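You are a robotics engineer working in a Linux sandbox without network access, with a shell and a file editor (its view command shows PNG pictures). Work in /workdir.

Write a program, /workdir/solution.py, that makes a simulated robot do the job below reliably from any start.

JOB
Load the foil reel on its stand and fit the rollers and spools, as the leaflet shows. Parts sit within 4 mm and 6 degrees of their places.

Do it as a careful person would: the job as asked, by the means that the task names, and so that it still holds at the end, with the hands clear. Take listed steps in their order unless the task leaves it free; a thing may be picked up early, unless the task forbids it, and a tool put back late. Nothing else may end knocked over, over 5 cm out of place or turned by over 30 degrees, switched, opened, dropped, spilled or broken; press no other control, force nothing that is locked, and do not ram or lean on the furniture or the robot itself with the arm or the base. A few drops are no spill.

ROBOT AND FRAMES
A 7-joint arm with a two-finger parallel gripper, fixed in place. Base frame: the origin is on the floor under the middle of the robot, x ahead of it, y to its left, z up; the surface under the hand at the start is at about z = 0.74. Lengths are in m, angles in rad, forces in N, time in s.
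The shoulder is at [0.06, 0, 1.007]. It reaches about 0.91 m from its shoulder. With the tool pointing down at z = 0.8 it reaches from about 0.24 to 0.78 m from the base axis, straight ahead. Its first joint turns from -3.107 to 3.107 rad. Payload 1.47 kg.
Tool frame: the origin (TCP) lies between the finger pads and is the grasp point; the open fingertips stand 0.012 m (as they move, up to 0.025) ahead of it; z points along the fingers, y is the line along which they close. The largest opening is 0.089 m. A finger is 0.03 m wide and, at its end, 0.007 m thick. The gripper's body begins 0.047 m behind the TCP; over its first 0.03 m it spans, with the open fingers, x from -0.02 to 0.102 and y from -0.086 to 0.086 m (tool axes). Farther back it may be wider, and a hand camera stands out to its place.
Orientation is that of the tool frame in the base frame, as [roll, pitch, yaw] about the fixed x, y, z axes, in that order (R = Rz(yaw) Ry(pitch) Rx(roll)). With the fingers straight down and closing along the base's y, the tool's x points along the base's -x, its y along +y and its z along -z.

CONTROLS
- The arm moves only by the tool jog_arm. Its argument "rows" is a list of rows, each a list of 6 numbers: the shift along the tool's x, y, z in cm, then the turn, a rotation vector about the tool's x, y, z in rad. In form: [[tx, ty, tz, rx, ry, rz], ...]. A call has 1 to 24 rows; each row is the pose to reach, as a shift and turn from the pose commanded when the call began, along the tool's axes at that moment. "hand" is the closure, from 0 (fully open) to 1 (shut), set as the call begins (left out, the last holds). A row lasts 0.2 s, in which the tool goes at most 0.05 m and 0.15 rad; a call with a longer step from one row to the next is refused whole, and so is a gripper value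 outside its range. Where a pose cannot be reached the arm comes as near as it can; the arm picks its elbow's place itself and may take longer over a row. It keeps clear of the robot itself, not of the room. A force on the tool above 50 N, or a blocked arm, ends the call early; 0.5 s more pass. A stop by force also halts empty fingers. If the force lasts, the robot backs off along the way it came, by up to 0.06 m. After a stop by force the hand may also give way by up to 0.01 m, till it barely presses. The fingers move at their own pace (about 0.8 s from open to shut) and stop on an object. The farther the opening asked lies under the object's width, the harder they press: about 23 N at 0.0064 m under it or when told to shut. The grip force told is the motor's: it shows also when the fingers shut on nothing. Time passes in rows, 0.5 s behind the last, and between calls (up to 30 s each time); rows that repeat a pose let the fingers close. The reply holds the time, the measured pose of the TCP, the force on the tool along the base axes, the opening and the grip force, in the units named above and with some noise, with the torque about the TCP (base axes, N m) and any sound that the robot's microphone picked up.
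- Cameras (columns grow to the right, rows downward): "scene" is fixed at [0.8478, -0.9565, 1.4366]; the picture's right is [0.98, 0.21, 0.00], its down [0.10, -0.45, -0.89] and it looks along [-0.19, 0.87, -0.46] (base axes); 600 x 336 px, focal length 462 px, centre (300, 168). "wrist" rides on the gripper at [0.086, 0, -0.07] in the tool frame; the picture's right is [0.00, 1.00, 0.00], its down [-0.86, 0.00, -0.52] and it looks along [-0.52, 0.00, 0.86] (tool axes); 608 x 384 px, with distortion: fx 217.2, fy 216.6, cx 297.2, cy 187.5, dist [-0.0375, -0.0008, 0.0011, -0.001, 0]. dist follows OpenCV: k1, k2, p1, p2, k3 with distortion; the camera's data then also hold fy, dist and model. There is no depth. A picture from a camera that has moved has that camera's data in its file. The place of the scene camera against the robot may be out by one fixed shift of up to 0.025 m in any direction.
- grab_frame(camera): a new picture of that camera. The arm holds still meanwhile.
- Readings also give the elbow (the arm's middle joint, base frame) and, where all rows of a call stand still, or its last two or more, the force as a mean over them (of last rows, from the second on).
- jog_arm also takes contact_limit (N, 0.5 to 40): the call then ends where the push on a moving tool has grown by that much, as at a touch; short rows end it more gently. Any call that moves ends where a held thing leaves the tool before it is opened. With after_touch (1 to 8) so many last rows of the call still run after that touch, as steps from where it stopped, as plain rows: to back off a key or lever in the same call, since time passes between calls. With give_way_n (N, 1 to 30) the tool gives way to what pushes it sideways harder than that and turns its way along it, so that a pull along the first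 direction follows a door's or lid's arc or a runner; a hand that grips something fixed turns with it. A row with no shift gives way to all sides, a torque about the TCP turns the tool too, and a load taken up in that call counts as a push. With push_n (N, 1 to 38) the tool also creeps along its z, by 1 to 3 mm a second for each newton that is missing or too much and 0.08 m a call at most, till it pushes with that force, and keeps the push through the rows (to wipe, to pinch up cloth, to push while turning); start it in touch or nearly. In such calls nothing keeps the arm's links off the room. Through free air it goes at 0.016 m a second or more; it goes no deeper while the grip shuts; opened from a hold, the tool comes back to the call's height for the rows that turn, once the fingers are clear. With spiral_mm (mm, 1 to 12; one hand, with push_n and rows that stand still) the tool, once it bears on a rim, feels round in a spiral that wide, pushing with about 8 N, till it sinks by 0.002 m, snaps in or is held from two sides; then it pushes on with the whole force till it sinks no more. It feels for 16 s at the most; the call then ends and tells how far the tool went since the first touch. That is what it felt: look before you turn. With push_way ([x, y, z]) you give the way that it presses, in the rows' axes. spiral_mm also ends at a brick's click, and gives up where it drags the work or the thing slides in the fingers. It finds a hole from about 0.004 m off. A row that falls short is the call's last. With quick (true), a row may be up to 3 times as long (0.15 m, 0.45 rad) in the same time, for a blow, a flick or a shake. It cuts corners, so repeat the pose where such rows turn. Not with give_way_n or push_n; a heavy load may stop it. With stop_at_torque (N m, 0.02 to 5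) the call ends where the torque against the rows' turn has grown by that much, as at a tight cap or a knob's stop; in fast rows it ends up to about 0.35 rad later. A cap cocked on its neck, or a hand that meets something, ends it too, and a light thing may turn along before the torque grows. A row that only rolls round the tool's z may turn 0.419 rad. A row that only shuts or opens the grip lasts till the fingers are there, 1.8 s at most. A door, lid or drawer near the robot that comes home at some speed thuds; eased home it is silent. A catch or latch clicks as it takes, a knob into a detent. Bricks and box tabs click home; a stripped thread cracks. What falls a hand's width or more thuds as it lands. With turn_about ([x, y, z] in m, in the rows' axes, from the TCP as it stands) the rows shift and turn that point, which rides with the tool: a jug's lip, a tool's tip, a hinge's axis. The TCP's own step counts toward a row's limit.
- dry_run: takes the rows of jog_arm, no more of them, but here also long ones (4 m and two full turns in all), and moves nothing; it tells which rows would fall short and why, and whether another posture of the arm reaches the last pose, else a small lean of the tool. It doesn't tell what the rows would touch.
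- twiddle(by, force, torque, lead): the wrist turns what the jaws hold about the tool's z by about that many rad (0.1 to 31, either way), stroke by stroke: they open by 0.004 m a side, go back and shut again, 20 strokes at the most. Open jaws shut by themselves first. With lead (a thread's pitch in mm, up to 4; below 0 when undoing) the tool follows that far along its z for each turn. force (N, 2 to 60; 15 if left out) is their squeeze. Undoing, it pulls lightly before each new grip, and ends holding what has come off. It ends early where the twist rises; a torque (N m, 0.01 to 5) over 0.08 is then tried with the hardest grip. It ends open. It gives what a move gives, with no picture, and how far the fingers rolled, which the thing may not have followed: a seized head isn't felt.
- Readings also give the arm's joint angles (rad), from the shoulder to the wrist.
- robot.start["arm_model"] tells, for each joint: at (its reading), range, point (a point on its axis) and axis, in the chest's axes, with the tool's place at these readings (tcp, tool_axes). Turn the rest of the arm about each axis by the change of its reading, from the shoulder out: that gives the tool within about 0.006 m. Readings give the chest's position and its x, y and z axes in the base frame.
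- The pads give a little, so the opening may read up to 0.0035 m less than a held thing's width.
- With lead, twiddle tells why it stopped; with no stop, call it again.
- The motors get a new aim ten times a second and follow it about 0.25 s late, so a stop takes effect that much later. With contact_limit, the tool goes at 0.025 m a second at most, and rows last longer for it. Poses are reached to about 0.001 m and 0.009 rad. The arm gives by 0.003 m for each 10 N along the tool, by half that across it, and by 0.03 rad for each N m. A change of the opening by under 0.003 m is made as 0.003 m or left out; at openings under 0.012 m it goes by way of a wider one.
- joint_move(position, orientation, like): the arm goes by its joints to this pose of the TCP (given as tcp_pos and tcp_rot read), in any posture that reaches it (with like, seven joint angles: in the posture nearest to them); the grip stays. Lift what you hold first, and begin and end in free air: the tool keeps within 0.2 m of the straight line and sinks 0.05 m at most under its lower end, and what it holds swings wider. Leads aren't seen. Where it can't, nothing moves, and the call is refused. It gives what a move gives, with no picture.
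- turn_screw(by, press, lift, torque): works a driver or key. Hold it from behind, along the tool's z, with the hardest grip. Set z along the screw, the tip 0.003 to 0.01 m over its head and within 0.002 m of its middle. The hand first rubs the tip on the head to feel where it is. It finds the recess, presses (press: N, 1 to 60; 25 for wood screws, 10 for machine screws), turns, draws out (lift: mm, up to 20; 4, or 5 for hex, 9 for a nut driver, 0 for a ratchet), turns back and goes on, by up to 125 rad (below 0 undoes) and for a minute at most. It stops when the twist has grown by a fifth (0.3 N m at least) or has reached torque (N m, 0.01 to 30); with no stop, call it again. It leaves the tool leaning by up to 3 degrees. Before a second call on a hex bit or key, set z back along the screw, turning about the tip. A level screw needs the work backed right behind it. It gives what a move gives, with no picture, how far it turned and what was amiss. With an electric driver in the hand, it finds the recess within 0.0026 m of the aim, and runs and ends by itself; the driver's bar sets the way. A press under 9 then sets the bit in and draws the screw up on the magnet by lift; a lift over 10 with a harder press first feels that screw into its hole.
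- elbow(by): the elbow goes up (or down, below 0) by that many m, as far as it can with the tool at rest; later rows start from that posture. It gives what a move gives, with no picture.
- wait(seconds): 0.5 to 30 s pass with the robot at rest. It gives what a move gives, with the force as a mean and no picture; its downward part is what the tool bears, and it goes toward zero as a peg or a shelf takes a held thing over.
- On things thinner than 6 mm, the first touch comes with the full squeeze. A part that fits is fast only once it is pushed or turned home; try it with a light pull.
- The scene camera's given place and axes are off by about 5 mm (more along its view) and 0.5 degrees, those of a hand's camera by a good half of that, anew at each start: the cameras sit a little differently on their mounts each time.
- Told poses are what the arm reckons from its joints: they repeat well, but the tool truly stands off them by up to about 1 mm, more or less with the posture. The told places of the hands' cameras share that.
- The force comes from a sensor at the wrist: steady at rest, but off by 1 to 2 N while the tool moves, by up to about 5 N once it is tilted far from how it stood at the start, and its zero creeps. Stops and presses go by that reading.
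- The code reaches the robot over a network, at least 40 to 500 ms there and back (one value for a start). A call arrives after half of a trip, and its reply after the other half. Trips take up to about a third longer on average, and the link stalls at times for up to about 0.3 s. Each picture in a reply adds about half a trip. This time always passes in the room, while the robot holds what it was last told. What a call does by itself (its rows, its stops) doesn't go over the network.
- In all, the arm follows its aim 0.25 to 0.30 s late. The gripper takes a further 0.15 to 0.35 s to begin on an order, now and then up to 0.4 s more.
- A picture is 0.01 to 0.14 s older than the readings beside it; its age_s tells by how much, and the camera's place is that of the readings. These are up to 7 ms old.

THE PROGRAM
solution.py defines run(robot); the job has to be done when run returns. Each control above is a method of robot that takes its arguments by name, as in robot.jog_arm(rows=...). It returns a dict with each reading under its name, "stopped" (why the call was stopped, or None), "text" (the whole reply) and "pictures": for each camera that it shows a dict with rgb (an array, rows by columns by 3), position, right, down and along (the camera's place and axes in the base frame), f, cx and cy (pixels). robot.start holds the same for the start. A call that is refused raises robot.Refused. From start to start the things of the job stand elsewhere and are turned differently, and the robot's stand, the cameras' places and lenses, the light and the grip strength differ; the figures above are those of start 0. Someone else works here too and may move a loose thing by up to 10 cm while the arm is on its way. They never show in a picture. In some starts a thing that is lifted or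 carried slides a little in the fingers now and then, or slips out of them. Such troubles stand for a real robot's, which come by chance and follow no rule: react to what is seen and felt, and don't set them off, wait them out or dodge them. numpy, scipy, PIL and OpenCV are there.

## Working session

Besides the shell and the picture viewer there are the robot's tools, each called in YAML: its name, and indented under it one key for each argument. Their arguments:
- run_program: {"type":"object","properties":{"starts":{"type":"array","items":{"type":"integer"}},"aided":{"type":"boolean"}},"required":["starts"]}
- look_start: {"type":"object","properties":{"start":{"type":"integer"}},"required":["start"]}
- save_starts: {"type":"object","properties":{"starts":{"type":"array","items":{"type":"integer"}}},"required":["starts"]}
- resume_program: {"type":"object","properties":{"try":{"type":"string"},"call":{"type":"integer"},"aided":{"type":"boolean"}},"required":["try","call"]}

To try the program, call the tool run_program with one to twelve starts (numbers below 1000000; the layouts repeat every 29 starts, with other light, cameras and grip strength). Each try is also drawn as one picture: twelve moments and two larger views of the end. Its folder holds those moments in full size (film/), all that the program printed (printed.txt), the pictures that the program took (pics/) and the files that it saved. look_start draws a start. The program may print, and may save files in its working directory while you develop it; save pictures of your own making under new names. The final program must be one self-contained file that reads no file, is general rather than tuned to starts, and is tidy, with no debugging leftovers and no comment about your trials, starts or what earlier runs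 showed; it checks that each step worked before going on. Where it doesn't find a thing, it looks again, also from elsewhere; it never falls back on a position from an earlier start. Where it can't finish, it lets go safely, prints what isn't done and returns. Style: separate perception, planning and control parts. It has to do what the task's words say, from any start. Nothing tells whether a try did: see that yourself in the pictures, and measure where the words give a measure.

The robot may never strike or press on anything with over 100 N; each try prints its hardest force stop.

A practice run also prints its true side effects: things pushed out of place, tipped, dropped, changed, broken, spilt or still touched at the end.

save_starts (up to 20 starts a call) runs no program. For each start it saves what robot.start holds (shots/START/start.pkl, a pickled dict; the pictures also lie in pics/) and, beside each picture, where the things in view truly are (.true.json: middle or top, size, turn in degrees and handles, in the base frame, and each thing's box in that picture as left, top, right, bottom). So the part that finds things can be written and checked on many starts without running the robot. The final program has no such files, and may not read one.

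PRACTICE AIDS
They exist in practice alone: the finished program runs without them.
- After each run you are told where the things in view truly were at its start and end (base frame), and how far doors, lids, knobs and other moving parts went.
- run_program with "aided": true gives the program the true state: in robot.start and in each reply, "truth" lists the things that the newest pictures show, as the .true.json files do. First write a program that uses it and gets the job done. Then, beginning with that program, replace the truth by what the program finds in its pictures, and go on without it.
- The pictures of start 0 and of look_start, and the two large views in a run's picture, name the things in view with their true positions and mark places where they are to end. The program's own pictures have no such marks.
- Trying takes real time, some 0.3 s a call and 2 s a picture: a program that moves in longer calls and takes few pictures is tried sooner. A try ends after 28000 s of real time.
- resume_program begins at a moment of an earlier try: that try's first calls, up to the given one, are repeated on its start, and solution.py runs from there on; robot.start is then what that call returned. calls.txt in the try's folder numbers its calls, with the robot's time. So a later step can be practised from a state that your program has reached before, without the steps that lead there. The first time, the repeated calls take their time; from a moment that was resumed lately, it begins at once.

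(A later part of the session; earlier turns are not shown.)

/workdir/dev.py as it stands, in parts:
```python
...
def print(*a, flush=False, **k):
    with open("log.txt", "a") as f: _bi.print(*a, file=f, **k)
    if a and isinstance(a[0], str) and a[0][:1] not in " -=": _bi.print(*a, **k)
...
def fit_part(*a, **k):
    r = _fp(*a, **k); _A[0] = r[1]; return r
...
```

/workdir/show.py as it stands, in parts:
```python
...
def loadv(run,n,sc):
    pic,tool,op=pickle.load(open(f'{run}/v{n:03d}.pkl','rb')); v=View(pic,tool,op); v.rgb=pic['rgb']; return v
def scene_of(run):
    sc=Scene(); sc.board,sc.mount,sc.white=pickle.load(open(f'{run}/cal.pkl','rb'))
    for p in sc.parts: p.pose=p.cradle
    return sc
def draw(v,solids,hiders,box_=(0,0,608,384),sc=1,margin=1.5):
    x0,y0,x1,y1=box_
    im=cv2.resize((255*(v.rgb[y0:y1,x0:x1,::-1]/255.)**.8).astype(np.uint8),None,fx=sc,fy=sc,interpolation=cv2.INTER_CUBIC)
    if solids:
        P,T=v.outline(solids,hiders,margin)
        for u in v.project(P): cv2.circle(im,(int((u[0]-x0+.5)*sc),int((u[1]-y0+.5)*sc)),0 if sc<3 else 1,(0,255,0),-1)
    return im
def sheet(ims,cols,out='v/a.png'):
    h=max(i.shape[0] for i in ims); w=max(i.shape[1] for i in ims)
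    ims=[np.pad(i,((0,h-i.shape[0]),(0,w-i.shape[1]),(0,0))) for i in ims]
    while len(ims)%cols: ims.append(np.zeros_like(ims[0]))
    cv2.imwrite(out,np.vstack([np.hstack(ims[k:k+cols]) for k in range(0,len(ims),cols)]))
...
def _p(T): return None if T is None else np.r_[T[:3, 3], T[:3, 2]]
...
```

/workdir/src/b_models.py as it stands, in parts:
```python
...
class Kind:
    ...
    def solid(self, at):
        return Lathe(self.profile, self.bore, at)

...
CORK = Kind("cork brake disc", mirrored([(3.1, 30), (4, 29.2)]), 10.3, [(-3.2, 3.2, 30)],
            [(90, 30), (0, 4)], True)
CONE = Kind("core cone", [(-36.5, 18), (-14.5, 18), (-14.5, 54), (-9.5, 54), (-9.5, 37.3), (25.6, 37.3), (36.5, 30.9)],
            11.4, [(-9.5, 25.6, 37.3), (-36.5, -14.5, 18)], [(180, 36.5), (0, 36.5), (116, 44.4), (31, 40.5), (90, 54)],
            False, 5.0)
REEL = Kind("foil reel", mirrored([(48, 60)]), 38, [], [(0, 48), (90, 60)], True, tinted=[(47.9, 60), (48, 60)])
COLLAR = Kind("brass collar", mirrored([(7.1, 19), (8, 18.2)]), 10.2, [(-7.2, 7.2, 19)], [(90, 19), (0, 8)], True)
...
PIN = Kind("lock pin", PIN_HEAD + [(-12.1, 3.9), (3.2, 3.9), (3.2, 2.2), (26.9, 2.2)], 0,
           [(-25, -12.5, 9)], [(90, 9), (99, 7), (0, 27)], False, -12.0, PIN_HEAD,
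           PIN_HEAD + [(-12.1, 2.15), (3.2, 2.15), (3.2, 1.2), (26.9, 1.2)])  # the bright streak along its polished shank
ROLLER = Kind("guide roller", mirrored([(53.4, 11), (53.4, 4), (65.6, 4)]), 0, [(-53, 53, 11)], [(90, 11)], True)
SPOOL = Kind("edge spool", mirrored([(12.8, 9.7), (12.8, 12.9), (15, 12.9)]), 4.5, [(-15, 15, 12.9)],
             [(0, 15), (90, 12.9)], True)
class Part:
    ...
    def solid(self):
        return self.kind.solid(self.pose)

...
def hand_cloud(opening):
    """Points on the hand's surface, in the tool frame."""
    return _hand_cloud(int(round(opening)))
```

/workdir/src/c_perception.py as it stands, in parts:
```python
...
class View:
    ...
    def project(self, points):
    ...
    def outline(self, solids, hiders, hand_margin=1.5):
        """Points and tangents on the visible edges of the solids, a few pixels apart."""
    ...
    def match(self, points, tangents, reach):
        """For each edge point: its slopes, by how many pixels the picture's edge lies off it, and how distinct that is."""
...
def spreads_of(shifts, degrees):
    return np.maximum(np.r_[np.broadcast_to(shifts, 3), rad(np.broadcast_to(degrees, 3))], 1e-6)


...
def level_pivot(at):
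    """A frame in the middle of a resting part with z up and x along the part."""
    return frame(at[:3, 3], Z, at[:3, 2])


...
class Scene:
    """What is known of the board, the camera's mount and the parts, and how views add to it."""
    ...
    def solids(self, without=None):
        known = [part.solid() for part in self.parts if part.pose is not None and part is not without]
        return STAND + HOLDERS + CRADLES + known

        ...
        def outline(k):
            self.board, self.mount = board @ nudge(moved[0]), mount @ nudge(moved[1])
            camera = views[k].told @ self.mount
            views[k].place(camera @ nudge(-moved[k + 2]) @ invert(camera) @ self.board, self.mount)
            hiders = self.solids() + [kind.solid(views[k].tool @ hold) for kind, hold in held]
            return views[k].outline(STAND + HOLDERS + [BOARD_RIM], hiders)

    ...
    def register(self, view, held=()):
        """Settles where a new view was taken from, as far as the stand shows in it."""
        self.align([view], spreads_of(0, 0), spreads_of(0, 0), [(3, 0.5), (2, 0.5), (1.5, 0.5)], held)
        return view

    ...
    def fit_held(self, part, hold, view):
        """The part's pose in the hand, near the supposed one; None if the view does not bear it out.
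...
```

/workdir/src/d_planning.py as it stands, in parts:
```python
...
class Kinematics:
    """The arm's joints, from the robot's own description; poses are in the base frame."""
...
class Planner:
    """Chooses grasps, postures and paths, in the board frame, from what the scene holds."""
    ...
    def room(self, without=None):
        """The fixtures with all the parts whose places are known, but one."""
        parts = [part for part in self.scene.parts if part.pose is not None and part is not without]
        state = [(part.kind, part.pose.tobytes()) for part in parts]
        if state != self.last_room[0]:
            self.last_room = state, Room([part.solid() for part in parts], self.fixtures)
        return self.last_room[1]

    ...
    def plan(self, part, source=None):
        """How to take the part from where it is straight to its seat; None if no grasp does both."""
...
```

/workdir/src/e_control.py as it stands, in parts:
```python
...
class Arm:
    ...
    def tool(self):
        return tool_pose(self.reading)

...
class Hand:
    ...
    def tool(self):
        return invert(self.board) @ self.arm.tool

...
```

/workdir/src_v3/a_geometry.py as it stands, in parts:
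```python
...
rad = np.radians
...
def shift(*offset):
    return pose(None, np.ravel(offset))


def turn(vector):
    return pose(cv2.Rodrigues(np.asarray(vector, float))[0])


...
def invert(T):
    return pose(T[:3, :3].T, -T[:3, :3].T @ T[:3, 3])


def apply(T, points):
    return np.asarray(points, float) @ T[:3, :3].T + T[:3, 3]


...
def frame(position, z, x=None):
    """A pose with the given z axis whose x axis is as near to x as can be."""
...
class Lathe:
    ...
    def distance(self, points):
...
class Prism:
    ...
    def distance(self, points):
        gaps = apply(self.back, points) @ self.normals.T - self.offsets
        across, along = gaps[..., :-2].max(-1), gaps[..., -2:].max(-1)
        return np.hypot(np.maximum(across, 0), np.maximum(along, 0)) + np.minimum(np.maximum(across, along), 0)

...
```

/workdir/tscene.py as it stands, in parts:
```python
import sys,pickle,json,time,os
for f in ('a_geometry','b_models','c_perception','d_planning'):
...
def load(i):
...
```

View /workdir/runs/020_start138/film.png

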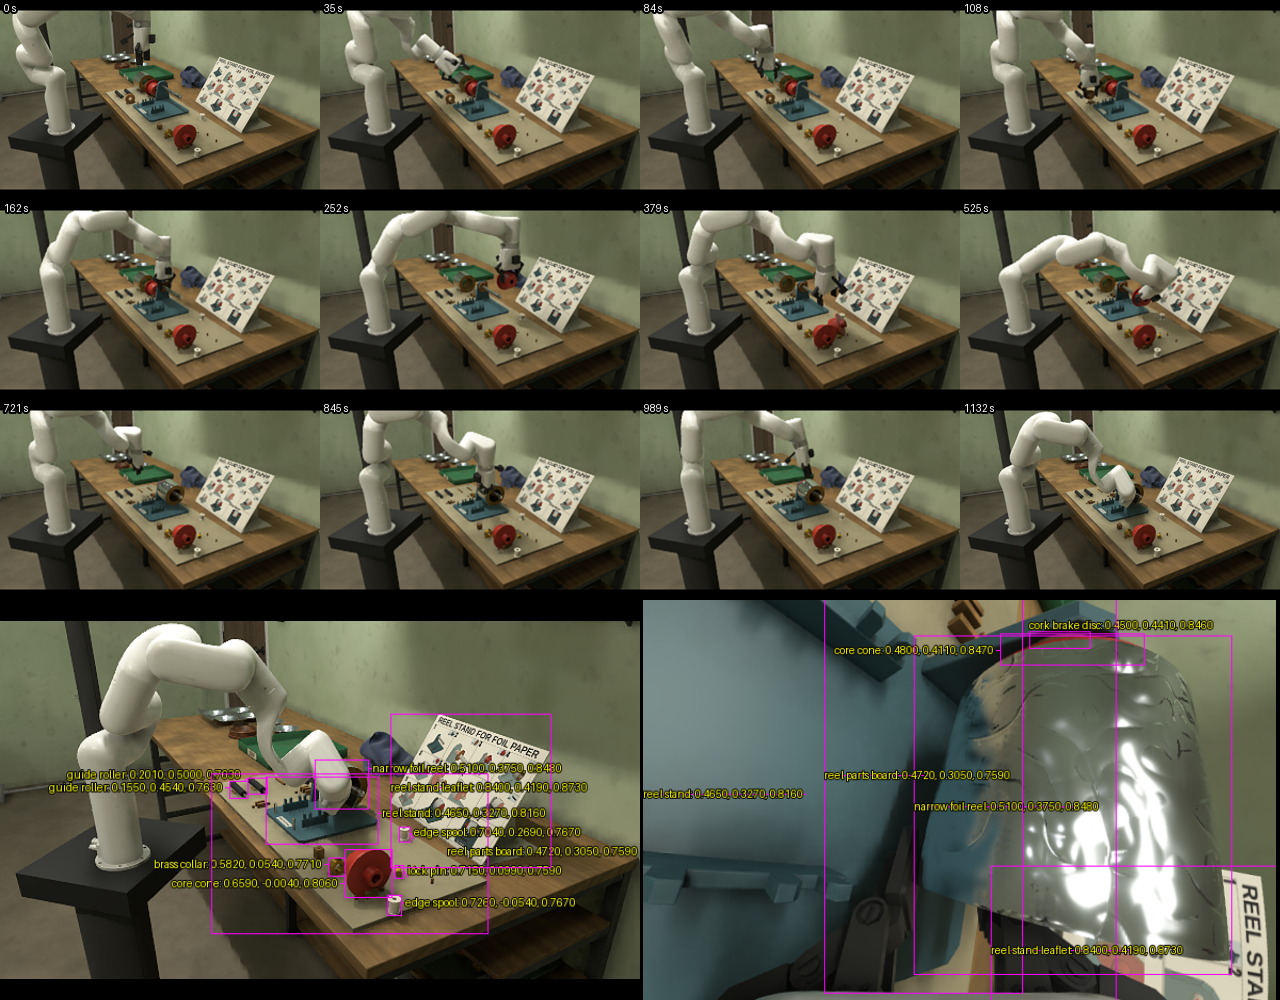

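```bash
cd /workdir && for r in runs/01[689]_* runs/020_*; do echo "== $r"; grep -v "register\|trace" $r/log.txt | awk '/: foil reel/{f=1} /: brass collar/{f=0} f' | awk '/insert/{last=$0} /opening .* F=0/{if(last!=""){print last; last=""; p=1}} p&&/check foil|confirm|check core/{print} /confirm/{p=0}' | cut -c1-140 | head -7; done; grep -v "register\|trace" runs/020_start138/log.txt | awk '/: core cone/{f=1} /: foil reel/{f=0} f' | cut -c1-200
```

```text
== runs/016_start58
== runs/016_start60
== runs/016_start62
== runs/016_start65
== runs/018_start87
    insert left=0.25 free=True push=[-0.35 -0.35 -0.  ] beside=[ 0.    0.32 -0.43]
    check foil reel at=[-30.84  80.16  93.43   1.     0.    -0.02] d=[-1.32 -0.09 -0.96] agree=0.83
    confirm errors=[1.46 1.58 1.37] seated=True
    insert left=0.2 free=True push=[ 6.3   1.49 -3.19] beside=[ 0.   -0.6  -0.06]
    check core cone at=[ 6.88 80.24 95.06 -1.   -0.    0.  ] d=[0.42 0.5  0.23] agree=0.68
    confirm errors=[0.68 0.09 0.08] seated=True
== runs/018_start89
    insert left=0.32 free=True push=[ 0.28 -1.13 -0.5 ] beside=[0.   0.03 0.18]
    check foil reel at=[-30.75  80.19  93.59   1.     0.01  -0.02] d=[-0.86 -0.38 -1.52] agree=0.8
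    confirm errors=[1.55 1.42 1.5 ] seated=True
    insert left=0.5 free=True push=[ 6.58 -0.63 -2.9 ] beside=[ 0.   -0.11  0.77]
    check core cone at=None d=None agree=0.8
    check core cone at=[ 6.79 80.2  94.97 -1.   -0.    0.  ] d=[ 0.08 -0.12 -0.78] agree=0.67
    confirm errors=[0.59 0.11 0.14] seated=True
== runs/018_start91
    insert left=0.38 free=True push=[ 0.57 -0.99 -0.9 ] beside=[ 0.    0.18 -0.07]
    check foil reel at=[-30.94  80.31  93.69   1.    -0.    -0.02] d=[-1.17 -0.03 -1.23] agree=0.84
    confirm errors=[1.36 1.31 1.2 ] seated=True
    insert left=0.12 free=True push=[ 6.79  0.59 -1.39] beside=[ 0.   -0.58 -0.16]
    check core cone at=[ 6.71 80.36 94.93 -1.   -0.    0.  ] d=[0.43 0.59 0.03] agree=0.75
    confirm errors=[0.51 0.09 0.17] seated=True
== runs/019_start111
    insert left=-0.51 free=True push=[ 0.92 -1.62 -1.6 ] beside=[ 0.    0.22 -0.16]
    check foil reel at=[-31.58  80.03  93.67   1.    -0.    -0.01] d=[-0.97 -0.5  -1.52] agree=0.83
    confirm errors=[0.72 1.36 0.44] seated=True
    insert left=0.65 free=True push=[ 7.    3.62 -2.39] beside=[ 0.   -0.27  0.18]
    check core cone at=[ 6.53 80.51 94.58 -1.   -0.    0.  ] d=[-0.26  0.6  -0.68] agree=0.66
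    confirm errors=[0.33 0.47 0.09] seated=True
== runs/019_start114
    insert left=-0.19 free=True push=[ 0.07 -0.07 -0.2 ] beside=[ 0.   -0.24 -0.92]
    check foil reel at=[-30.8   80.05  93.89   1.     0.    -0.02] d=[-0.81 -0.15  0.16] agree=0.82
    confirm errors=[1.5  1.14 1.22] seated=True
    insert left=0.4 free=True push=[7.85 2.04 0.11] beside=[ 0.   -0.81 -0.16]
    check core cone at=[ 6.64 80.32 94.89 -1.   -0.    0.  ] d=[ 0.13  0.78 -0.13] agree=0.64
    confirm errors=[0.44 0.12 0.13] seated=True
== runs/019_start115
    insert left=0.88 free=True push=[-0.   -0.42  0.2 ] beside=[ 0.   -0.38  0.73]
    check foil reel at=None d=None agree=0.4
    check foil reel at=[-29.9   79.85  92.9    1.    -0.02  -0.03] d=[-0.87 -0.28 -2.26] agree=0.65
    confirm errors=[2.4  2.15 1.84] seated=True
    insert left=0.19 free=True push=[ 6.01 -0.49 -1.61] beside=[ 0.   -0.41  0.16]
    check core cone at=[ 6.83 80.41 94.91 -1.   -0.    0.  ] d=[ 0.49  0.6  -0.36] agree=0.55
    confirm errors=[0.63 0.14 0.25] seated=True
== runs/019_start97
    insert left=0.79 free=True push=[ 0.14  0.   -0.1 ] beside=[ 0.   -0.01  0.02]
    check foil reel at=[-30.43  79.66  93.02   1.    -0.02  -0.02] d=[-0.99 -0.72 -2.06] agree=0.74
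    confirm errors=[1.87 2.08 1.78] seated=True
    insert left=-0.5 free=True push=[ 6.15 -0.77  0.9 ] beside=[ 0.   -0.07 -0.35]
    check core cone at=[ 6.7  80.44 94.92 -1.   -0.   -0.  ] d=[1.03 0.15 0.2 ] agree=0.55
    confirm errors=[0.5  0.16 0.24] seated=True
== runs/020_start122
    insert left=0.18 free=True push=[ 0.07 -0.35 -0.  ] beside=[ 0.   -1.01 -0.44]
    check foil reel at=[-31.32  80.21  93.63   1.     0.    -0.01] d=[-1.51  0.66 -0.83] agree=0.86
    confirm errors=[0.98 1.38 0.76] seated=True
    insert left=0.28 free=True push=[ 5.66  0.46 -2.09] beside=[ 0.   -0.41 -0.43]
    check core cone at=[ 6.8  80.4  95.06 -1.   -0.    0.  ] d=[0.39 0.51 0.51] agree=0.58
    confirm errors=[0.6  0.12 0.17] seated=True
== runs/020_start125
    insert left=-0.35 free=True push=[ 0.21  0.21 -0.2 ] beside=[ 0.    0.38 -0.08]
    check foil reel at=[-31.4   79.81  94.01   1.    -0.    -0.01] d=[-1.4  -0.49 -0.65] agree=0.84
    confirm errors=[0.9  1.1  0.69] seated=True
    insert left=0.28 free=True push=[7.07 0.15 0.52] beside=[ 0.   -0.68  0.4 ]
    check core cone at=[ 6.86 80.29 95.16 -1.   -0.    0.  ] d=[ 0.42  0.62 -0.32] agree=0.66
    confirm errors=[0.66 0.16 0.28] seated=True
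== runs/020_start126
    insert left=0.14 free=True push=[-0.14 -0.28 -0.1 ] beside=[ 0.   -0.42 -0.11]
    check foil reel at=[-30.66  79.86  93.19   1.    -0.01  -0.02] d=[-0.79  0.39 -2.06] agree=0.76
    confirm errors=[1.64 1.86 1.59] seated=True
    insert left=-0.15 free=True push=[ 5.73 -0.2  -1.71] beside=[ 0.   -0.51 -0.37]
    check core cone at=[ 6.75 80.31 94.97 -1.    0.    0.  ] d=[0.69 0.22 0.32] agree=0.56
    confirm errors=[0.55 0.04 0.16] seated=True
== runs/020_start128
    insert left=-0.55 free=True push=[-0.49  0.35  0.1 ] beside=[ 0.   -0.04 -0.33]
    check foil reel at=[-31.2   80.04  93.68   1.     0.01  -0.01] d=[-0.52 -0.55 -1.23] agree=0.81
    confirm errors=[1.1  1.34 0.91] seated=True
    insert left=0.31 free=True push=[ 6.72  3.03 -1.6 ] beside=[ 0.   -0.72  0.06]
    check core cone at=[ 6.74 80.35 94.96 -1.   -0.01  0.  ] d=[0.22 0.59 0.02] agree=0.68
    confirm errors=[0.54 0.07 0.34] seated=True
== runs/020_start129
    insert left=0.52 free=True push=[ 0.07  0.07 -0.5 ] beside=[ 0.    0.56 -0.34]
    check foil reel at=[-29.59  80.11  92.46   1.    -0.01  -0.05] d=[ 0.   -0.58 -2.35] agree=0.83
    confirm errors=[2.71 2.54 2.72] seated=True
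    insert left=0.21 free=True push=[ 4.88 -1.63 -0.9 ] beside=[ 0.   -0.35  0.08]
    check core cone at=[ 6.98 80.21 94.98 -1.   -0.    0.  ] d=[ 0.6   0.15 -0.15] agree=0.66
    confirm errors=[0.78 0.09 0.11] seated=True
== runs/020_start138
    insert left=-0.13 free=True push=[ 0.28 -0.99 -1.3 ] beside=[ 0.    0.52 -0.6 ]
    check foil reel at=None d=None agree=0.29
    check foil reel at=None d=None agree=0.36
    check foil reel at=None d=None agree=0.39
    confirm errors=None seated=False
    insert left=2.12 free=True push=[15.7  -0.43  1.35] beside=[ 0.   -1.34  0.6 ]
    check foil reel at=None d=None agree=0.38
-- call 61 t=177: core cone
  view 12 t=180
    check foil reel at=[-345.13   68.09   60.25    1.      0.     -0.  ] d=[-0.07  0.58 -0.13] agree=0.67
    check guide roller at=[-329.92  -53.71   10.19    1.      0.      0.  ] d=[ 0.27  0.6  -0.25] agree=0.59
    check guide roller at=[-330.29 -119.08   10.22    1.      0.      0.01] d=[ 0.01  0.27 -0.21] agree=0.57
    check core cone at=[-215.42   70.66   53.85    1.      0.     -0.  ] d=[ 0.3   0.55 -0.04] agree=0.7
== core cone 1.3s G1.3 [15.05  0.   10.66 -1.    0.    0.  ] take z[-0. -0. -1.] x[-1. -0.  0.] c0.0 leave z[ 0. -0. -1.] x[-1. -0. -0.] c0.0
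    opening 89.0 -> 88.4 F=0.1
  view 13 t=194
    check core cone at=[-215.54   69.99   54.33    1.      0.     -0.  ] d=[-0.12 -0.67  0.47] agree=0.73
    check core cone at=[-215.43   70.05   54.19    1.      0.     -0.  ] d=[ 0.11  0.07 -0.14] agree=0.68
    opening 0.0 -> 74.4 F=22.8
    gripped opening=74.4 force=[-0.7  0.6  2.8] q=[ 0.96  0.56  0.04  1.71 -0.02  0.86 -1.35]
  view 14 t=224
    fit_held firm=0.41 loose=0.42 slide=[0.2  0.15 0.13]
    held d=None agree=0.11 t=21.03
core cone: it does not show in the hand as it should.
  view 15 t=263
    fit_held firm=0.35 loose=0.37 slide=[ 0.38 -0.06  0.66]
    held d=None agree=0.07 t=21.72
    STOP stopped in row 7: the force on the tool changed by as much as was aske [0.0, -0.2, -1.3]
    opening 83.6 -> 84.0 F=0.1
-- call 91 t=295: core cone
  view 16 t=304
    check foil reel at=[-344.86   67.66   60.07    1.      0.01   -0.  ] d=[ 0.2   0.15 -0.3 ] agree=0.69
    check guide roller at=[-329.72  -53.81   10.2     1.      0.     -0.  ] d=[ 0.47  0.5  -0.23] agree=0.58
    check guide roller at=[-329.95 -119.34    9.73    1.      0.      0.  ] d=[ 0.36  0.   -0.7 ] agree=0.57
    check core cone at=None d=None agree=0.27
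    search core cone at=[-210.57   65.37   58.17    0.99    0.     -0.11] t=1.76
  view 17 t=309
    swing [ 1.06  0.07 -0.02  2.14 -0.12  0.62  0.53] [ 0.96  0.07  0.08  2.15 -0.13  0.61  0.53] [ 0.11  0.46  0.13  0.12  0.26 -0.03]
    swing [ 1.08  0.03  0.    2.21 -0.32  0.56 -1.19] [ 0.9   0.03  0.18  2.21 -0.33  0.56 -1.18] [ 0.54 -0.1   0.25  0.    0.05 -0.29]
    swing [ 1.08  0.03  0.    2.21 -0.32  0.56 -1.19] [ 0.9   0.03  0.18  2.21 -0.33  0.56 -1.18] [ 0.17 -0.06  0.21  0.01  0.01 -0.18]
  view 18 t=317
    check foil reel at=[-345.19   67.84   60.03    1.      0.     -0.  ] d=[-0.12  0.34 -0.35] agree=0.67
    check guide roller at=[-329.98  -54.07   10.12    1.      0.      0.  ] d=[ 0.22  0.25 -0.31] agree=0.57
    check guide roller at=[-330.04 -119.32    9.87    1.      0.      0.  ] d=[ 0.27  0.02 -0.56] agree=0.59
    settle at=[-210.56   65.24   58.18    0.99    0.     -0.11] merit=0.61
    check core cone at=[-210.56   65.23   58.17    0.99    0.     -0.11] d=[-0.01 -0.   -0.  ] agree=0.66
== core cone 0.5s G1.3 [15.05  0.   10.66 -1.    0.    0.  ] take z[-0.11 -0.   -0.99] x[-0.99 -0.    0.11] c0.0 leave z[ 0.   -0.34 -0.94] x[-1. -0. -0.] c0.2
    opening 89.0 -> 88.8 F=0.0
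  view 19 t=326
    check core cone at=[-210.82   65.06   58.76    0.99   -0.     -0.1 ] d=[-0.26 -0.17  0.59] agree=0.74
    check core cone at=[-210.71   65.06   58.51    0.99   -0.     -0.11] d=[ 0.11 -0.   -0.25] agree=0.67
    opening 0.0 -> 73.6 F=22.4
    gripped opening=73.6 force=[-0.2  0.1  0.2] q=[ 0.9   0.54  0.06  1.75  0.1   0.84 -1.47]
    STOP stopped in row 11: the held thing left the tool; the commanded pose is [0.3, -0.3, 0.3]
    opening 78.6 -> 78.0 F=0.1
core cone: it slipped out of the fingers.
-- call 119 t=360: core cone
  view 20 t=362
  view 21 t=368
    check core cone at=[350.51 -85.82  54.07  -1.     0.01  -0.01] d=[ 0.14 -0.64  0.17] agree=0.72
    check lock pin at=None d=None agree=0.21
    check edge spool at=[189.89 138.11  14.22   0.01   0.     1.  ] d=[-0.24  0.08 -0.78] agree=0.81
    search core cone at=[294.31  30.5   44.4   -0.6   -0.67  -0.44] t=3.92
    search lock pin at=None t=0.04
  view 22 t=382
  view 23 t=389
    check core cone at=[350.5  -86.05  53.61  -1.     0.01  -0.  ] d=[ 0.13 -0.86 -0.29] agree=0.64
    check brass collar at=[ 255.31 -100.01   18.29    1.     -0.02    0.01] d=[ 0.34 -0.35 -0.5 ] agree=0.59
    search lock pin at=None t=1.07
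    settle at=[294.37  30.37  44.4   -0.6   -0.67  -0.44] merit=0.62
    check core cone at=[294.13  30.27  44.12  -0.6   -0.68  -0.43] d=[-0.23 -0.1  -0.28] agree=0.65
== core cone 0.7s G1.3 [15.05  0.   10.66 -1.    0.    0.  ] take z[ 0.52  0.07 -0.85] x[0.6  0.68 0.43] c0.2 leave z[ 0.   -0.34 -0.94] x[-1. -0. -0.] c0.3
    opening 89.0 -> 88.8 F=0.1
  view 24 t=403
    check core cone at=[293.91  30.57  44.05  -0.6   -0.68  -0.42] d=[-0.22  0.3  -0.07] agree=0.72
    check core cone at=[294.    30.46  43.84  -0.6   -0.68  -0.43] d=[ 0.09 -0.11 -0.2 ] agree=0.68
    opening 0.0 -> 73.6 F=22.8
    gripped opening=73.6 force=[ 0.2 -0.1 -0.1] q=[ 0.37  0.62 -0.11  1.8  -0.81  0.52  0.98]
    STOP stopped in row 10: the held thing left the tool; the commanded pose is [0.1, -0.1, 0.6]
    opening 78.6 -> 78.4 F=0.0
core cone: it slipped out of the fingers.
-- call 149 t=435: core cone
  view 25 t=442
  view 26 t=447
    check core cone at=[350.46 -86.28  54.15  -1.     0.01  -0.01] d=[ 0.09 -1.09  0.25] agree=0.7
    check edge spool at=[189.63 138.31  14.45   0.01   0.     1.  ] d=[-0.5   0.28 -0.55] agree=0.8
    search core cone at=[131.25 100.12  40.5    0.3    0.42   0.86] t=1.15
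    search lock pin at=[318.37  24.54   7.    -0.76   0.63  -0.16] t=2.22
  view 27 t=456
  view 28 t=461
    settle at=[131.38 100.35  40.5    0.3    0.42   0.86] merit=0.59
    check core cone at=[131.38 100.34  40.39   0.3    0.42   0.86] d=[-0.   -0.01 -0.11] agree=0.59
== core cone 0.8s G1.4 [12.69  0.   12.85 -0.71  0.   -0.71] take z[ 0.23  0.12 -0.97] x[-0.66 -0.71 -0.25] c0.3 leave z[-0.71 -0.   -0.71] x[-0.71  0.    0.71] c0.3
    opening 89.0 -> 88.8 F=0.1
  view 29 t=479
    check core cone at=[131.21 100.03  40.39   0.3    0.42   0.85] d=[-0.17 -0.31  0.  ] agree=0.61
    check core cone at=[131.35 100.22  40.36   0.3    0.42   0.86] d=[ 0.15  0.18 -0.03] agree=0.58
    opening 0.0 -> 74.4 F=22.9
    gripped opening=74.4 force=[ 0.2 -0.2  0. ] q=[ 0.51  0.68 -0.01  1.61 -0.3   0.7  -2.45]
    swing [ 0.16  1.16  0.    0.7   0.62  1.77 -2.23] [ 0.13  1.17  0.1   0.68  0.54  1.76 -2.2 ] [ 0.09  0.03  0.44  0.34  0.   -0.03]
  view 30 t=505
    fit_held firm=0.68 loose=0.75 slide=[-0.15  0.27 -0.56]
    held d=[ 0.04  0.17 -0.17  0.06  0.24 -0.06] agree=0.75 t=0.09
    insert left=183.19 free=True push=[-0.  -0.  -0.2] beside=[ 0.   -0.92  1.12]
    insert left=169.68 free=True push=[ 0.63 -1.34 -0.  ] beside=[ 0.    0.58 -0.23]
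    insert left=155.61 free=True push=[ 0.21 -0.64 -0.2 ] beside=[ 0.    0.39 -0.27]
    insert left=110.71 free=True push=[-0.    0.28 -0.5 ] beside=[ 0.   -0.46 -0.1 ]
    insert left=65.81 free=True push=[ 0.43 -0.14  1.5 ] beside=[ 0.   -0.46  0.47]
    insert left=20.55 free=True push=[ 0.71 -0.14  1.5 ] beside=[ 0.   -0.25  0.44]
    insert left=7.83 free=True push=[ 0.85 -0.28  1.5 ] beside=[ 0.   -0.23  0.49]
    insert left=0.26 free=True push=[ 4.18 -2.05  1.79] beside=[ 0.   -0.43  0.52]
    opening 83.6 -> 83.6 F=0.1
  view 31 t=553
    check core cone at=[-70.54  80.25  94.97   1.    -0.     0.  ] d=[ 0.    0.29 -0.52] agree=0.76
    confirm errors=[0.26 0.06 0.11] seated=True
```

```bash
cd /workdir && export OMP_NUM_THREADS=1 OPENBLAS_NUM_THREADS=1 && cat > t11.py <<'E'
from show import *
for i in (22,0,12,27,5):
    st,ts,th=load(i)
    for short in (2.2,1.0,0):
        sc=Scene(); sc.board=ts.board; sc.parts=load(i)[1].parts
        for p in sc.parts[:2]: p.pose=p.seat
        P=Planner(Kinematics(st),sc); p=sc.parts[2]
        p.short=short; p.goal=shift(-short*p.way)@p.seat
        r=P.plan(p)
        if r is None: print(i,short,'NONE'); continue
        g,a,b=r; room=P.room(p); out=[]
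        for gape in (g.width,g.width+6,g.width+9,g.width+12):
            cl=hand_cloud(gape); W=apply(b.tool,cl); S=sc.solids(p)
            d=np.array([s.distance(W)*np.ones(len(W)) for s in S]); k,j=np.unravel_index(d.argmin(),d.shape); out.append(f'{d.min():.1f}@{k} {cl[j].round().astype(int).tolist()}')
        print(i,short,f'G{g.cost:.1f} w{g.width:.1f} c{b.cost:.1f} gape{b.gape:.0f} y{b.tool[:3,1].round(2)}',out,flush=True)
E
python t11.py; python - <<'E'
from show import *
run='runs/020_start138'; sc=scene_of(run); ims=[]
for n in (14,15,37,49):
    v=loadv(run,n,sc); sc.register(v); ims.append(draw(v,None,[]))
sheet(ims,2)
E
```

```text
22 2.2 G0.2 w26.1 c2.8 gape32 y[0.27 0.33 0.91] ['2.2@3 [-13, -32, -18]', '1.1@3 [-13, -35, -18]', '0.3@3 [-9, -32, -4]', '-1.0@3 [-9, -34, -4]']
22 1.0 G0.2 w26.1 c2.5 gape32 y[0.27 0.17 0.95] ['2.2@3 [-13, -32, -18]', '1.1@3 [-13, -35, -18]', '0.3@3 [-9, -32, -4]', '-1.0@3 [-9, -34, -4]']
22 0 G0.2 w26.1 c2.5 gape32 y[0.27 0.17 0.95] ['2.2@3 [-13, -32, -18]', '1.1@3 [-13, -35, -18]', '0.3@3 [-9, -32, -4]', '-1.0@3 [-9, -34, -4]']
0 2.2 G0.2 w26.1 c2.9 gape32 y[0.27 0.33 0.91] ['2.2@3 [-13, -32, -18]', '1.1@3 [-13, -35, -18]', '0.3@3 [-9, -32, -4]', '-1.0@3 [-9, -34, -4]']
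0 1.0 G0.2 w26.1 c2.5 gape32 y[0.27 0.17 0.95] ['2.2@3 [-13, -32, -18]', '1.1@3 [-13, -35, -18]', '0.3@3 [-9, -32, -4]', '-1.0@3 [-9, -34, -4]']
0 0 G0.2 w26.1 c2.5 gape32 y[0.27 0.17 0.95] ['2.2@3 [-13, -32, -18]', '1.1@3 [-13, -35, -18]', '0.3@3 [-9, -32, -4]', '-1.0@3 [-9, -34, -4]']
12 2.2 G0.2 w26.1 c2.8 gape32 y[0.27 0.33 0.91] ['2.2@3 [-13, -32, -18]', '1.1@3 [-13, -35, -18]', '0.3@3 [-9, -32, -4]', '-1.0@3 [-9, -34, -4]']
12 1.0 G0.2 w26.1 c2.5 gape32 y[0.27 0.17 0.95] ['2.2@3 [-13, -32, -18]', '1.1@3 [-13, -35, -18]', '0.3@3 [-9, -32, -4]', '-1.0@3 [-9, -34, -4]']
12 0 G0.2 w26.1 c2.5 gape32 y[0.27 0.17 0.95] ['2.2@3 [-13, -32, -18]', '1.1@3 [-13, -35, -18]', '0.3@3 [-9, -32, -4]', '-1.0@3 [-9, -34, -4]']
27 2.2 G0.2 w26.1 c2.8 gape32 y[0.27 0.33 0.91] ['2.2@3 [-13, -32, -18]', '1.1@3 [-13, -35, -18]', '0.3@3 [-9, -32, -4]', '-1.0@3 [-9, -34, -4]']
27 1.0 G0.2 w26.1 c2.5 gape32 y[0.27 0.17 0.95] ['2.2@3 [-13, -32, -18]', '1.1@3 [-13, -35, -18]', '0.3@3 [-9, -32, -4]', '-1.0@3 [-9, -34, -4]']
27 0 G0.2 w26.1 c2.5 gape32 y[0.27 0.17 0.95] ['2.2@3 [-13, -32, -18]', '1.1@3 [-13, -35, -18]', '0.3@3 [-9, -32, -4]', '-1.0@3 [-9, -34, -4]']
5 2.2 G0.2 w26.1 c2.9 gape32 y[0.27 0.33 0.91] ['2.2@3 [-13, -32, -18]', '1.1@3 [-13, -35, -18]', '0.3@3 [-9, -32, -4]', '-1.0@3 [-9, -34, -4]']
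5 1.0 G0.2 w26.1 c2.5 gape32 y[0.27 0.17 0.95] ['2.2@3 [-13, -32, -18]', '1.1@3 [-13, -35, -18]', '0.3@3 [-9, -32, -4]', '-1.0@3 [-9, -34, -4]']
5 0 G0.2 w26.1 c2.5 gape32 y[0.27 0.17 0.95] ['2.2@3 [-13, -32, -18]', '1.1@3 [-13, -35, -18]', '0.3@3 [-9, -32, -4]', '-1.0@3 [-9, -34, -4]']
```

View /workdir/v/a.png

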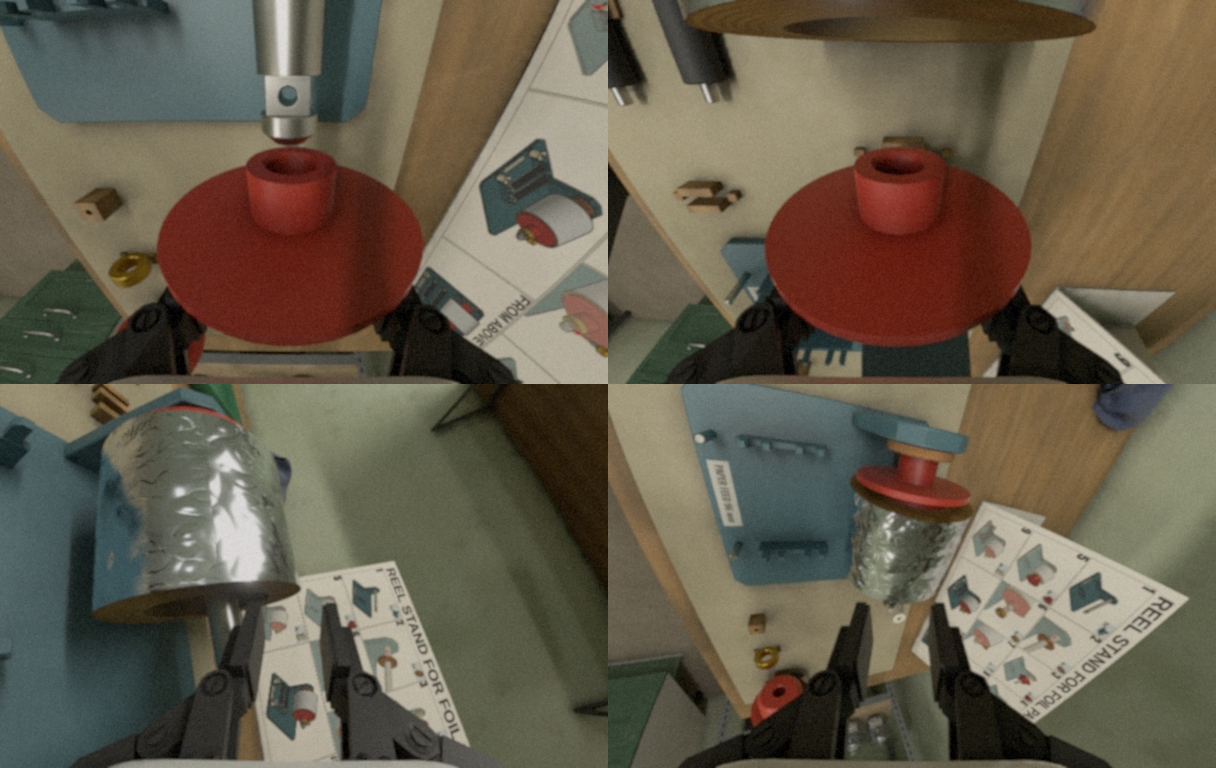

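```bash
cd /workdir && export OMP_NUM_THREADS=1 OPENBLAS_NUM_THREADS=1 && python - <<'E'
from show import *
run='runs/020_start138'; sc=scene_of(run); ims=[]
hold=frame([15.05,0,10.66],-X)
for n in (14,15):
    v=loadv(run,n,sc); sc.register(v,[(CONE,hold)])
    g=v.tool@hold
    at,a=fit_part([v],CONE.solid,g,level_pivot(g),spreads_of(2,2),[],(6,4,3,2,1.5),0); print(a,(at-g)[:3,3])
    s=CONE.solid(at); P,T=v.outline([s],[s],0); _,off,dis=v.match(P,T,2)
    im=draw(v,None,[],(140,130,450,360),2)
    for u,o,d in zip(v.project(P),off,dis):
        c=(0,255,0) if d*np.exp(-.5*(o/.7)**2)>.5 else (255,0,0) if d<.5 else (0,255,255)
        cv2.circle(im,(int((u[0]-140+.5)*2),int((u[1]-130+.5)*2)),1,c,-1)
    ims.append(im)
sheet(ims,2)
E
```

```text
0.33710979551374626 [-0.11  0.4  -0.7 ]
0.2660197993210224 [-0.03  0.42 -0.44]
```

View /workdir/v/a.png

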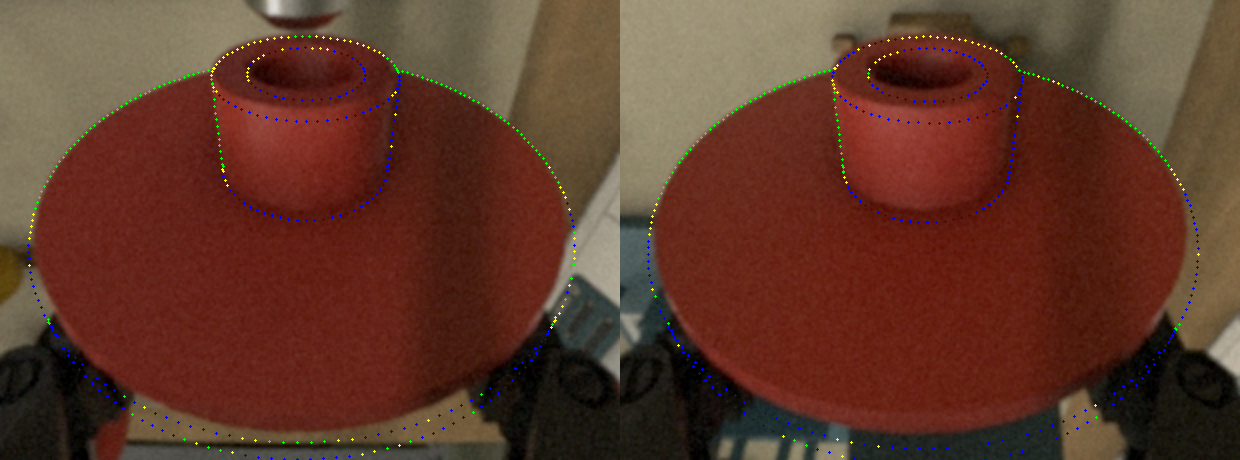

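```bash
cd /workdir && export OMP_NUM_THREADS=1 OPENBLAS_NUM_THREADS=1 && python - <<'E'
from show import *
from show import _p
run='runs/020_start138'; sc=scene_of(run); ims=[]
hold=frame([15.05,0,10.66],-X)
for n in (14,15):
    v=loadv(run,n,sc); sc.register(v,[(CONE,hold)])
    g=v.tool@hold; piv=v.tool@shift(5,0,10)
    for reaches in ((6,4,3,2,1.5),(12,9,6,4,3,2,1.5),(20,14,9,6,4,3,2,1.5),(30,20,14,9,6,4,3,2,1.5)):
      R=[]
      for lean in (0,-12,12):
       for dz in (0,-6,6):
        st=piv@shift(0,0,dz)@turn(rad(lean)*Y)@invert(piv)@g
        t=time.time(); at,a=fit_part([v],CONE.solid,st,piv,spreads_of((4,.4,4),(1,6,1)),[],reaches,0); R.append((a,at))
      print(n,reaches[0],np.round([r[0] for r in R],2),_p(invert(v.tool)@max(R,key=lambda r:r[0])[1]),round(time.time()-t,2))
    at=max(R,key=lambda r:r[0])[1]; s=CONE.solid(at)
    ims.append(draw(v,[s],[s],(140,130,450,360),2,0))
sheet(ims,2)
E
```

```text
14 6 [0.34 0.27 0.69 0.19 0.21 0.14 0.21 0.18 0.2 ] [15.16  0.02 13.53 -1.    0.   -0.02] 0.03
14 12 [0.44 0.22 0.69 0.27 0.22 0.17 0.21 0.19 0.29] [15.16  0.02 13.53 -1.    0.   -0.02] 0.05
14 20 [0.69 0.27 0.69 0.24 0.69 0.2  0.23 0.16 0.4 ] [15.16  0.03 13.52 -1.    0.   -0.02] 0.06
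14 30 [0.69 0.33 0.69 0.69 0.69 0.21 0.32 0.17 0.69] [15.16  0.02 13.53 -1.    0.   -0.02] 0.06
15 6 [0.27 0.25 0.72 0.19 0.16 0.15 0.2  0.21 0.22] [14.96 -0.2  13.9  -1.    0.   -0.01] 0.03
15 12 [0.72 0.21 0.72 0.3  0.72 0.14 0.2  0.21 0.24] [14.96 -0.2  13.89 -1.    0.   -0.01] 0.04
15 20 [0.72 0.21 0.72 0.72 0.72 0.18 0.23 0.2  0.72] [14.96 -0.2  13.89 -1.    0.   -0.01] 0.07
15 30 [0.72 0.21 0.73 0.72 0.72 0.19 0.24 0.19 0.72] [14.96 -0.2  13.9  -1.    0.   -0.01] 0.08
```

View /workdir/v/a.png

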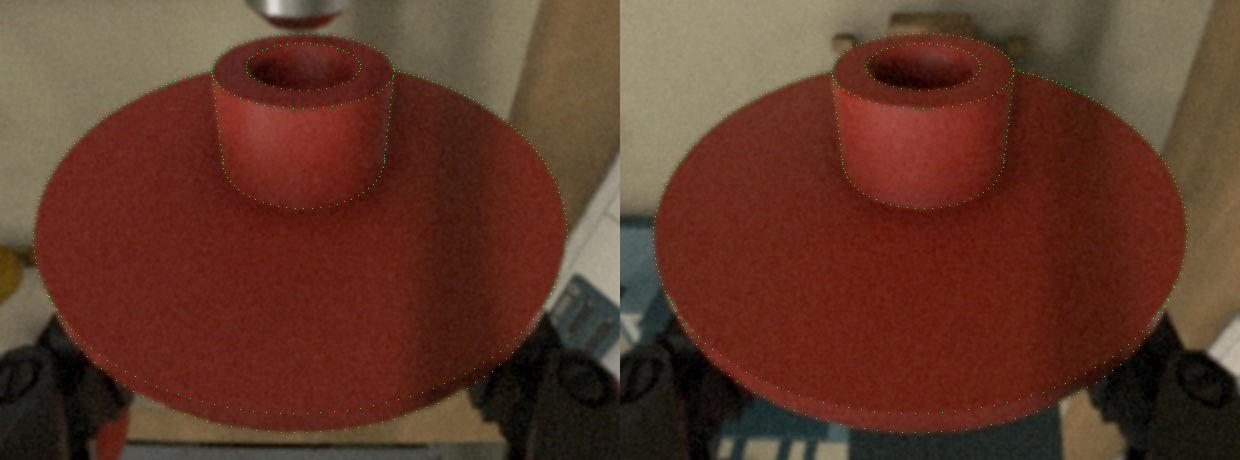

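```bash
cd /workdir && export OMP_NUM_THREADS=1 OPENBLAS_NUM_THREADS=1 && cat > t12.py <<'E'
# robustness of fit_held: perturb the supposed hold on all saved in-hand views
from show import *
from show import _p
import glob,re
rng=np.random.default_rng(1)
KINDS={k.name:k for k in (CORK,CONE,REEL,COLLAR,PIN,ROLLER,SPOOL)}
stats={}
for run in sorted(sum([glob.glob(a) for a in sys.argv[2:]],[])):
    sc=scene_of(run); hold=None; view=None; seen=False
    for line in open(run+'/log.txt'):
        m=re.match(r'-- call (\d+)',line)
        if m: call=int(m.group(1))
        m=re.match(r'== (\D+) [\d.]+s G[\d.]+ \[(.*?)\]',line)
        if m: kind=KINDS[m.group(1)]; h=np.array(m.group(2).split(),float); hold=frame(h[:3],h[3:]); seen=False
        m=re.match(r'  view (\d+)',line)
        if m: view=int(m.group(1))
        if line.startswith('    held') and not seen and kind.name[-4:] in sys.argv[1]:
            seen=True
            d=pickle.load(open(f'{run}/state{call:03d}.pkl','rb'))
            for p,q in zip(sc.parts,d['parts']): p.pose=q['pose']
            part=[p for p in sc.parts if p.kind is kind and not p.seated][0]; part.pose=None
            v=sc.register(loadv(run,view,sc),[(kind,hold)])
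            t=time.time(); h0=sc.fit_held(part,hold,v); t=time.time()-t
            s=f'{run[5:]} v{view} {kind.name[-6:]} {None if h0 is None else (_p(h0)-_p(hold)).round(1)} {t:.1f}s :'
            for r in range(4 if h0 is not None else 0):
                a=rng.uniform(0,2*np.pi); d=rng.uniform(2,9); l=rng.normal()*6
                g=shift(d*np.cos(a),0,d*np.sin(a))@shift(0,0,12)@turn(rad(l)*Y)@shift(0,0,-12)@h0
                t=time.time(); h1=sc.fit_held(part,g,v); t=time.time()-t
                e=99 if h1 is None else np.abs(apply(h1,kind.body.profile[[0,-1],:1]*Z)-apply(h0,kind.body.profile[[0,-1],:1]*Z)).max()
                s+=f' {e:.1f}({t:.0f}s)'; stats.setdefault(kind.name,[]).append((e,t))
            print(s,flush=True)
for k,v in stats.items():
    v=np.array(v); print(k,len(v),'none',(v[:,0]==99).sum(),'>2mm',((v[:,0]>2)&(v[:,0]<99)).sum(),'med',np.median(v[:,0]).round(2),'t',v[:,1].mean().round(1))
E
timeout 560 python t12.py cone 'runs/020_start138' 'runs/020_start12[25]'
```

```text
Traceback (most recent call last):
  File "/workdir/t12.py", line 23, in <module>
    t=time.time(); h0=sc.fit_held(part,hold,v); t=time.time()-t
                      ~~~~~~~~~~~^^^^^^^^^^^^^
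  File "src/c_perception.py", line 551, in fit_held
    note("fit_held", firm=firm, loose=agreement, slide=apply(invert(pivot) @ at @ invert(guess), grip))
    ^^^^
NameError: name 'note' is not defined. Did you mean: 'None'?
```

```bash
cd /workdir && export OMP_NUM_THREADS=1 OPENBLAS_NUM_THREADS=1 && sed -i 's/^import sys,pickle,json,time,os$/&\ndef note(*a,**k): pass/' tscene.py && timeout 560 python t12.py cone 'runs/020_start138' 'runs/020_start12[25]'
```

```text
020_start122 v13 e cone [ 0.5 -0.1  0.8  0.  -0.  -0. ] 0.1s : 0.7(3s) 0.7(3s) 0.7(3s) 0.7(3s)
020_start122 v36 e cone [ 0.5  0.4  0.7  0.   0.  -0. ] 0.1s : 0.5(14s) 0.5(0s) 0.3(13s) 0.4(16s)
020_start125 v13 e cone [-0.5  0.5 -0.   0.  -0.  -0. ] 0.1s : 0.9(3s) 0.9(0s) 0.9(3s) 0.9(16s)
020_start125 v24 e cone [-0.2 -0.  -0.4  0.   0.  -0. ] 0.1s : 1.0(3s) 1.0(3s) 1.0(3s) 1.0(3s)
020_start138 v14 e cone [ 0.1  0.   2.9  0.   0.  -0. ] 3.7s : 0.0(4s) 0.0(3s) 0.0(3s) 0.0(3s)
020_start138 v30 e cone [ 0.1  0.2 -0.2 -0.   0.   0. ] 0.1s : 99.0(18s) 0.1(0s) 0.1(3s) 0.1(4s)
core cone 24 none 1 >2mm 0 med 0.67 t 5.3
```

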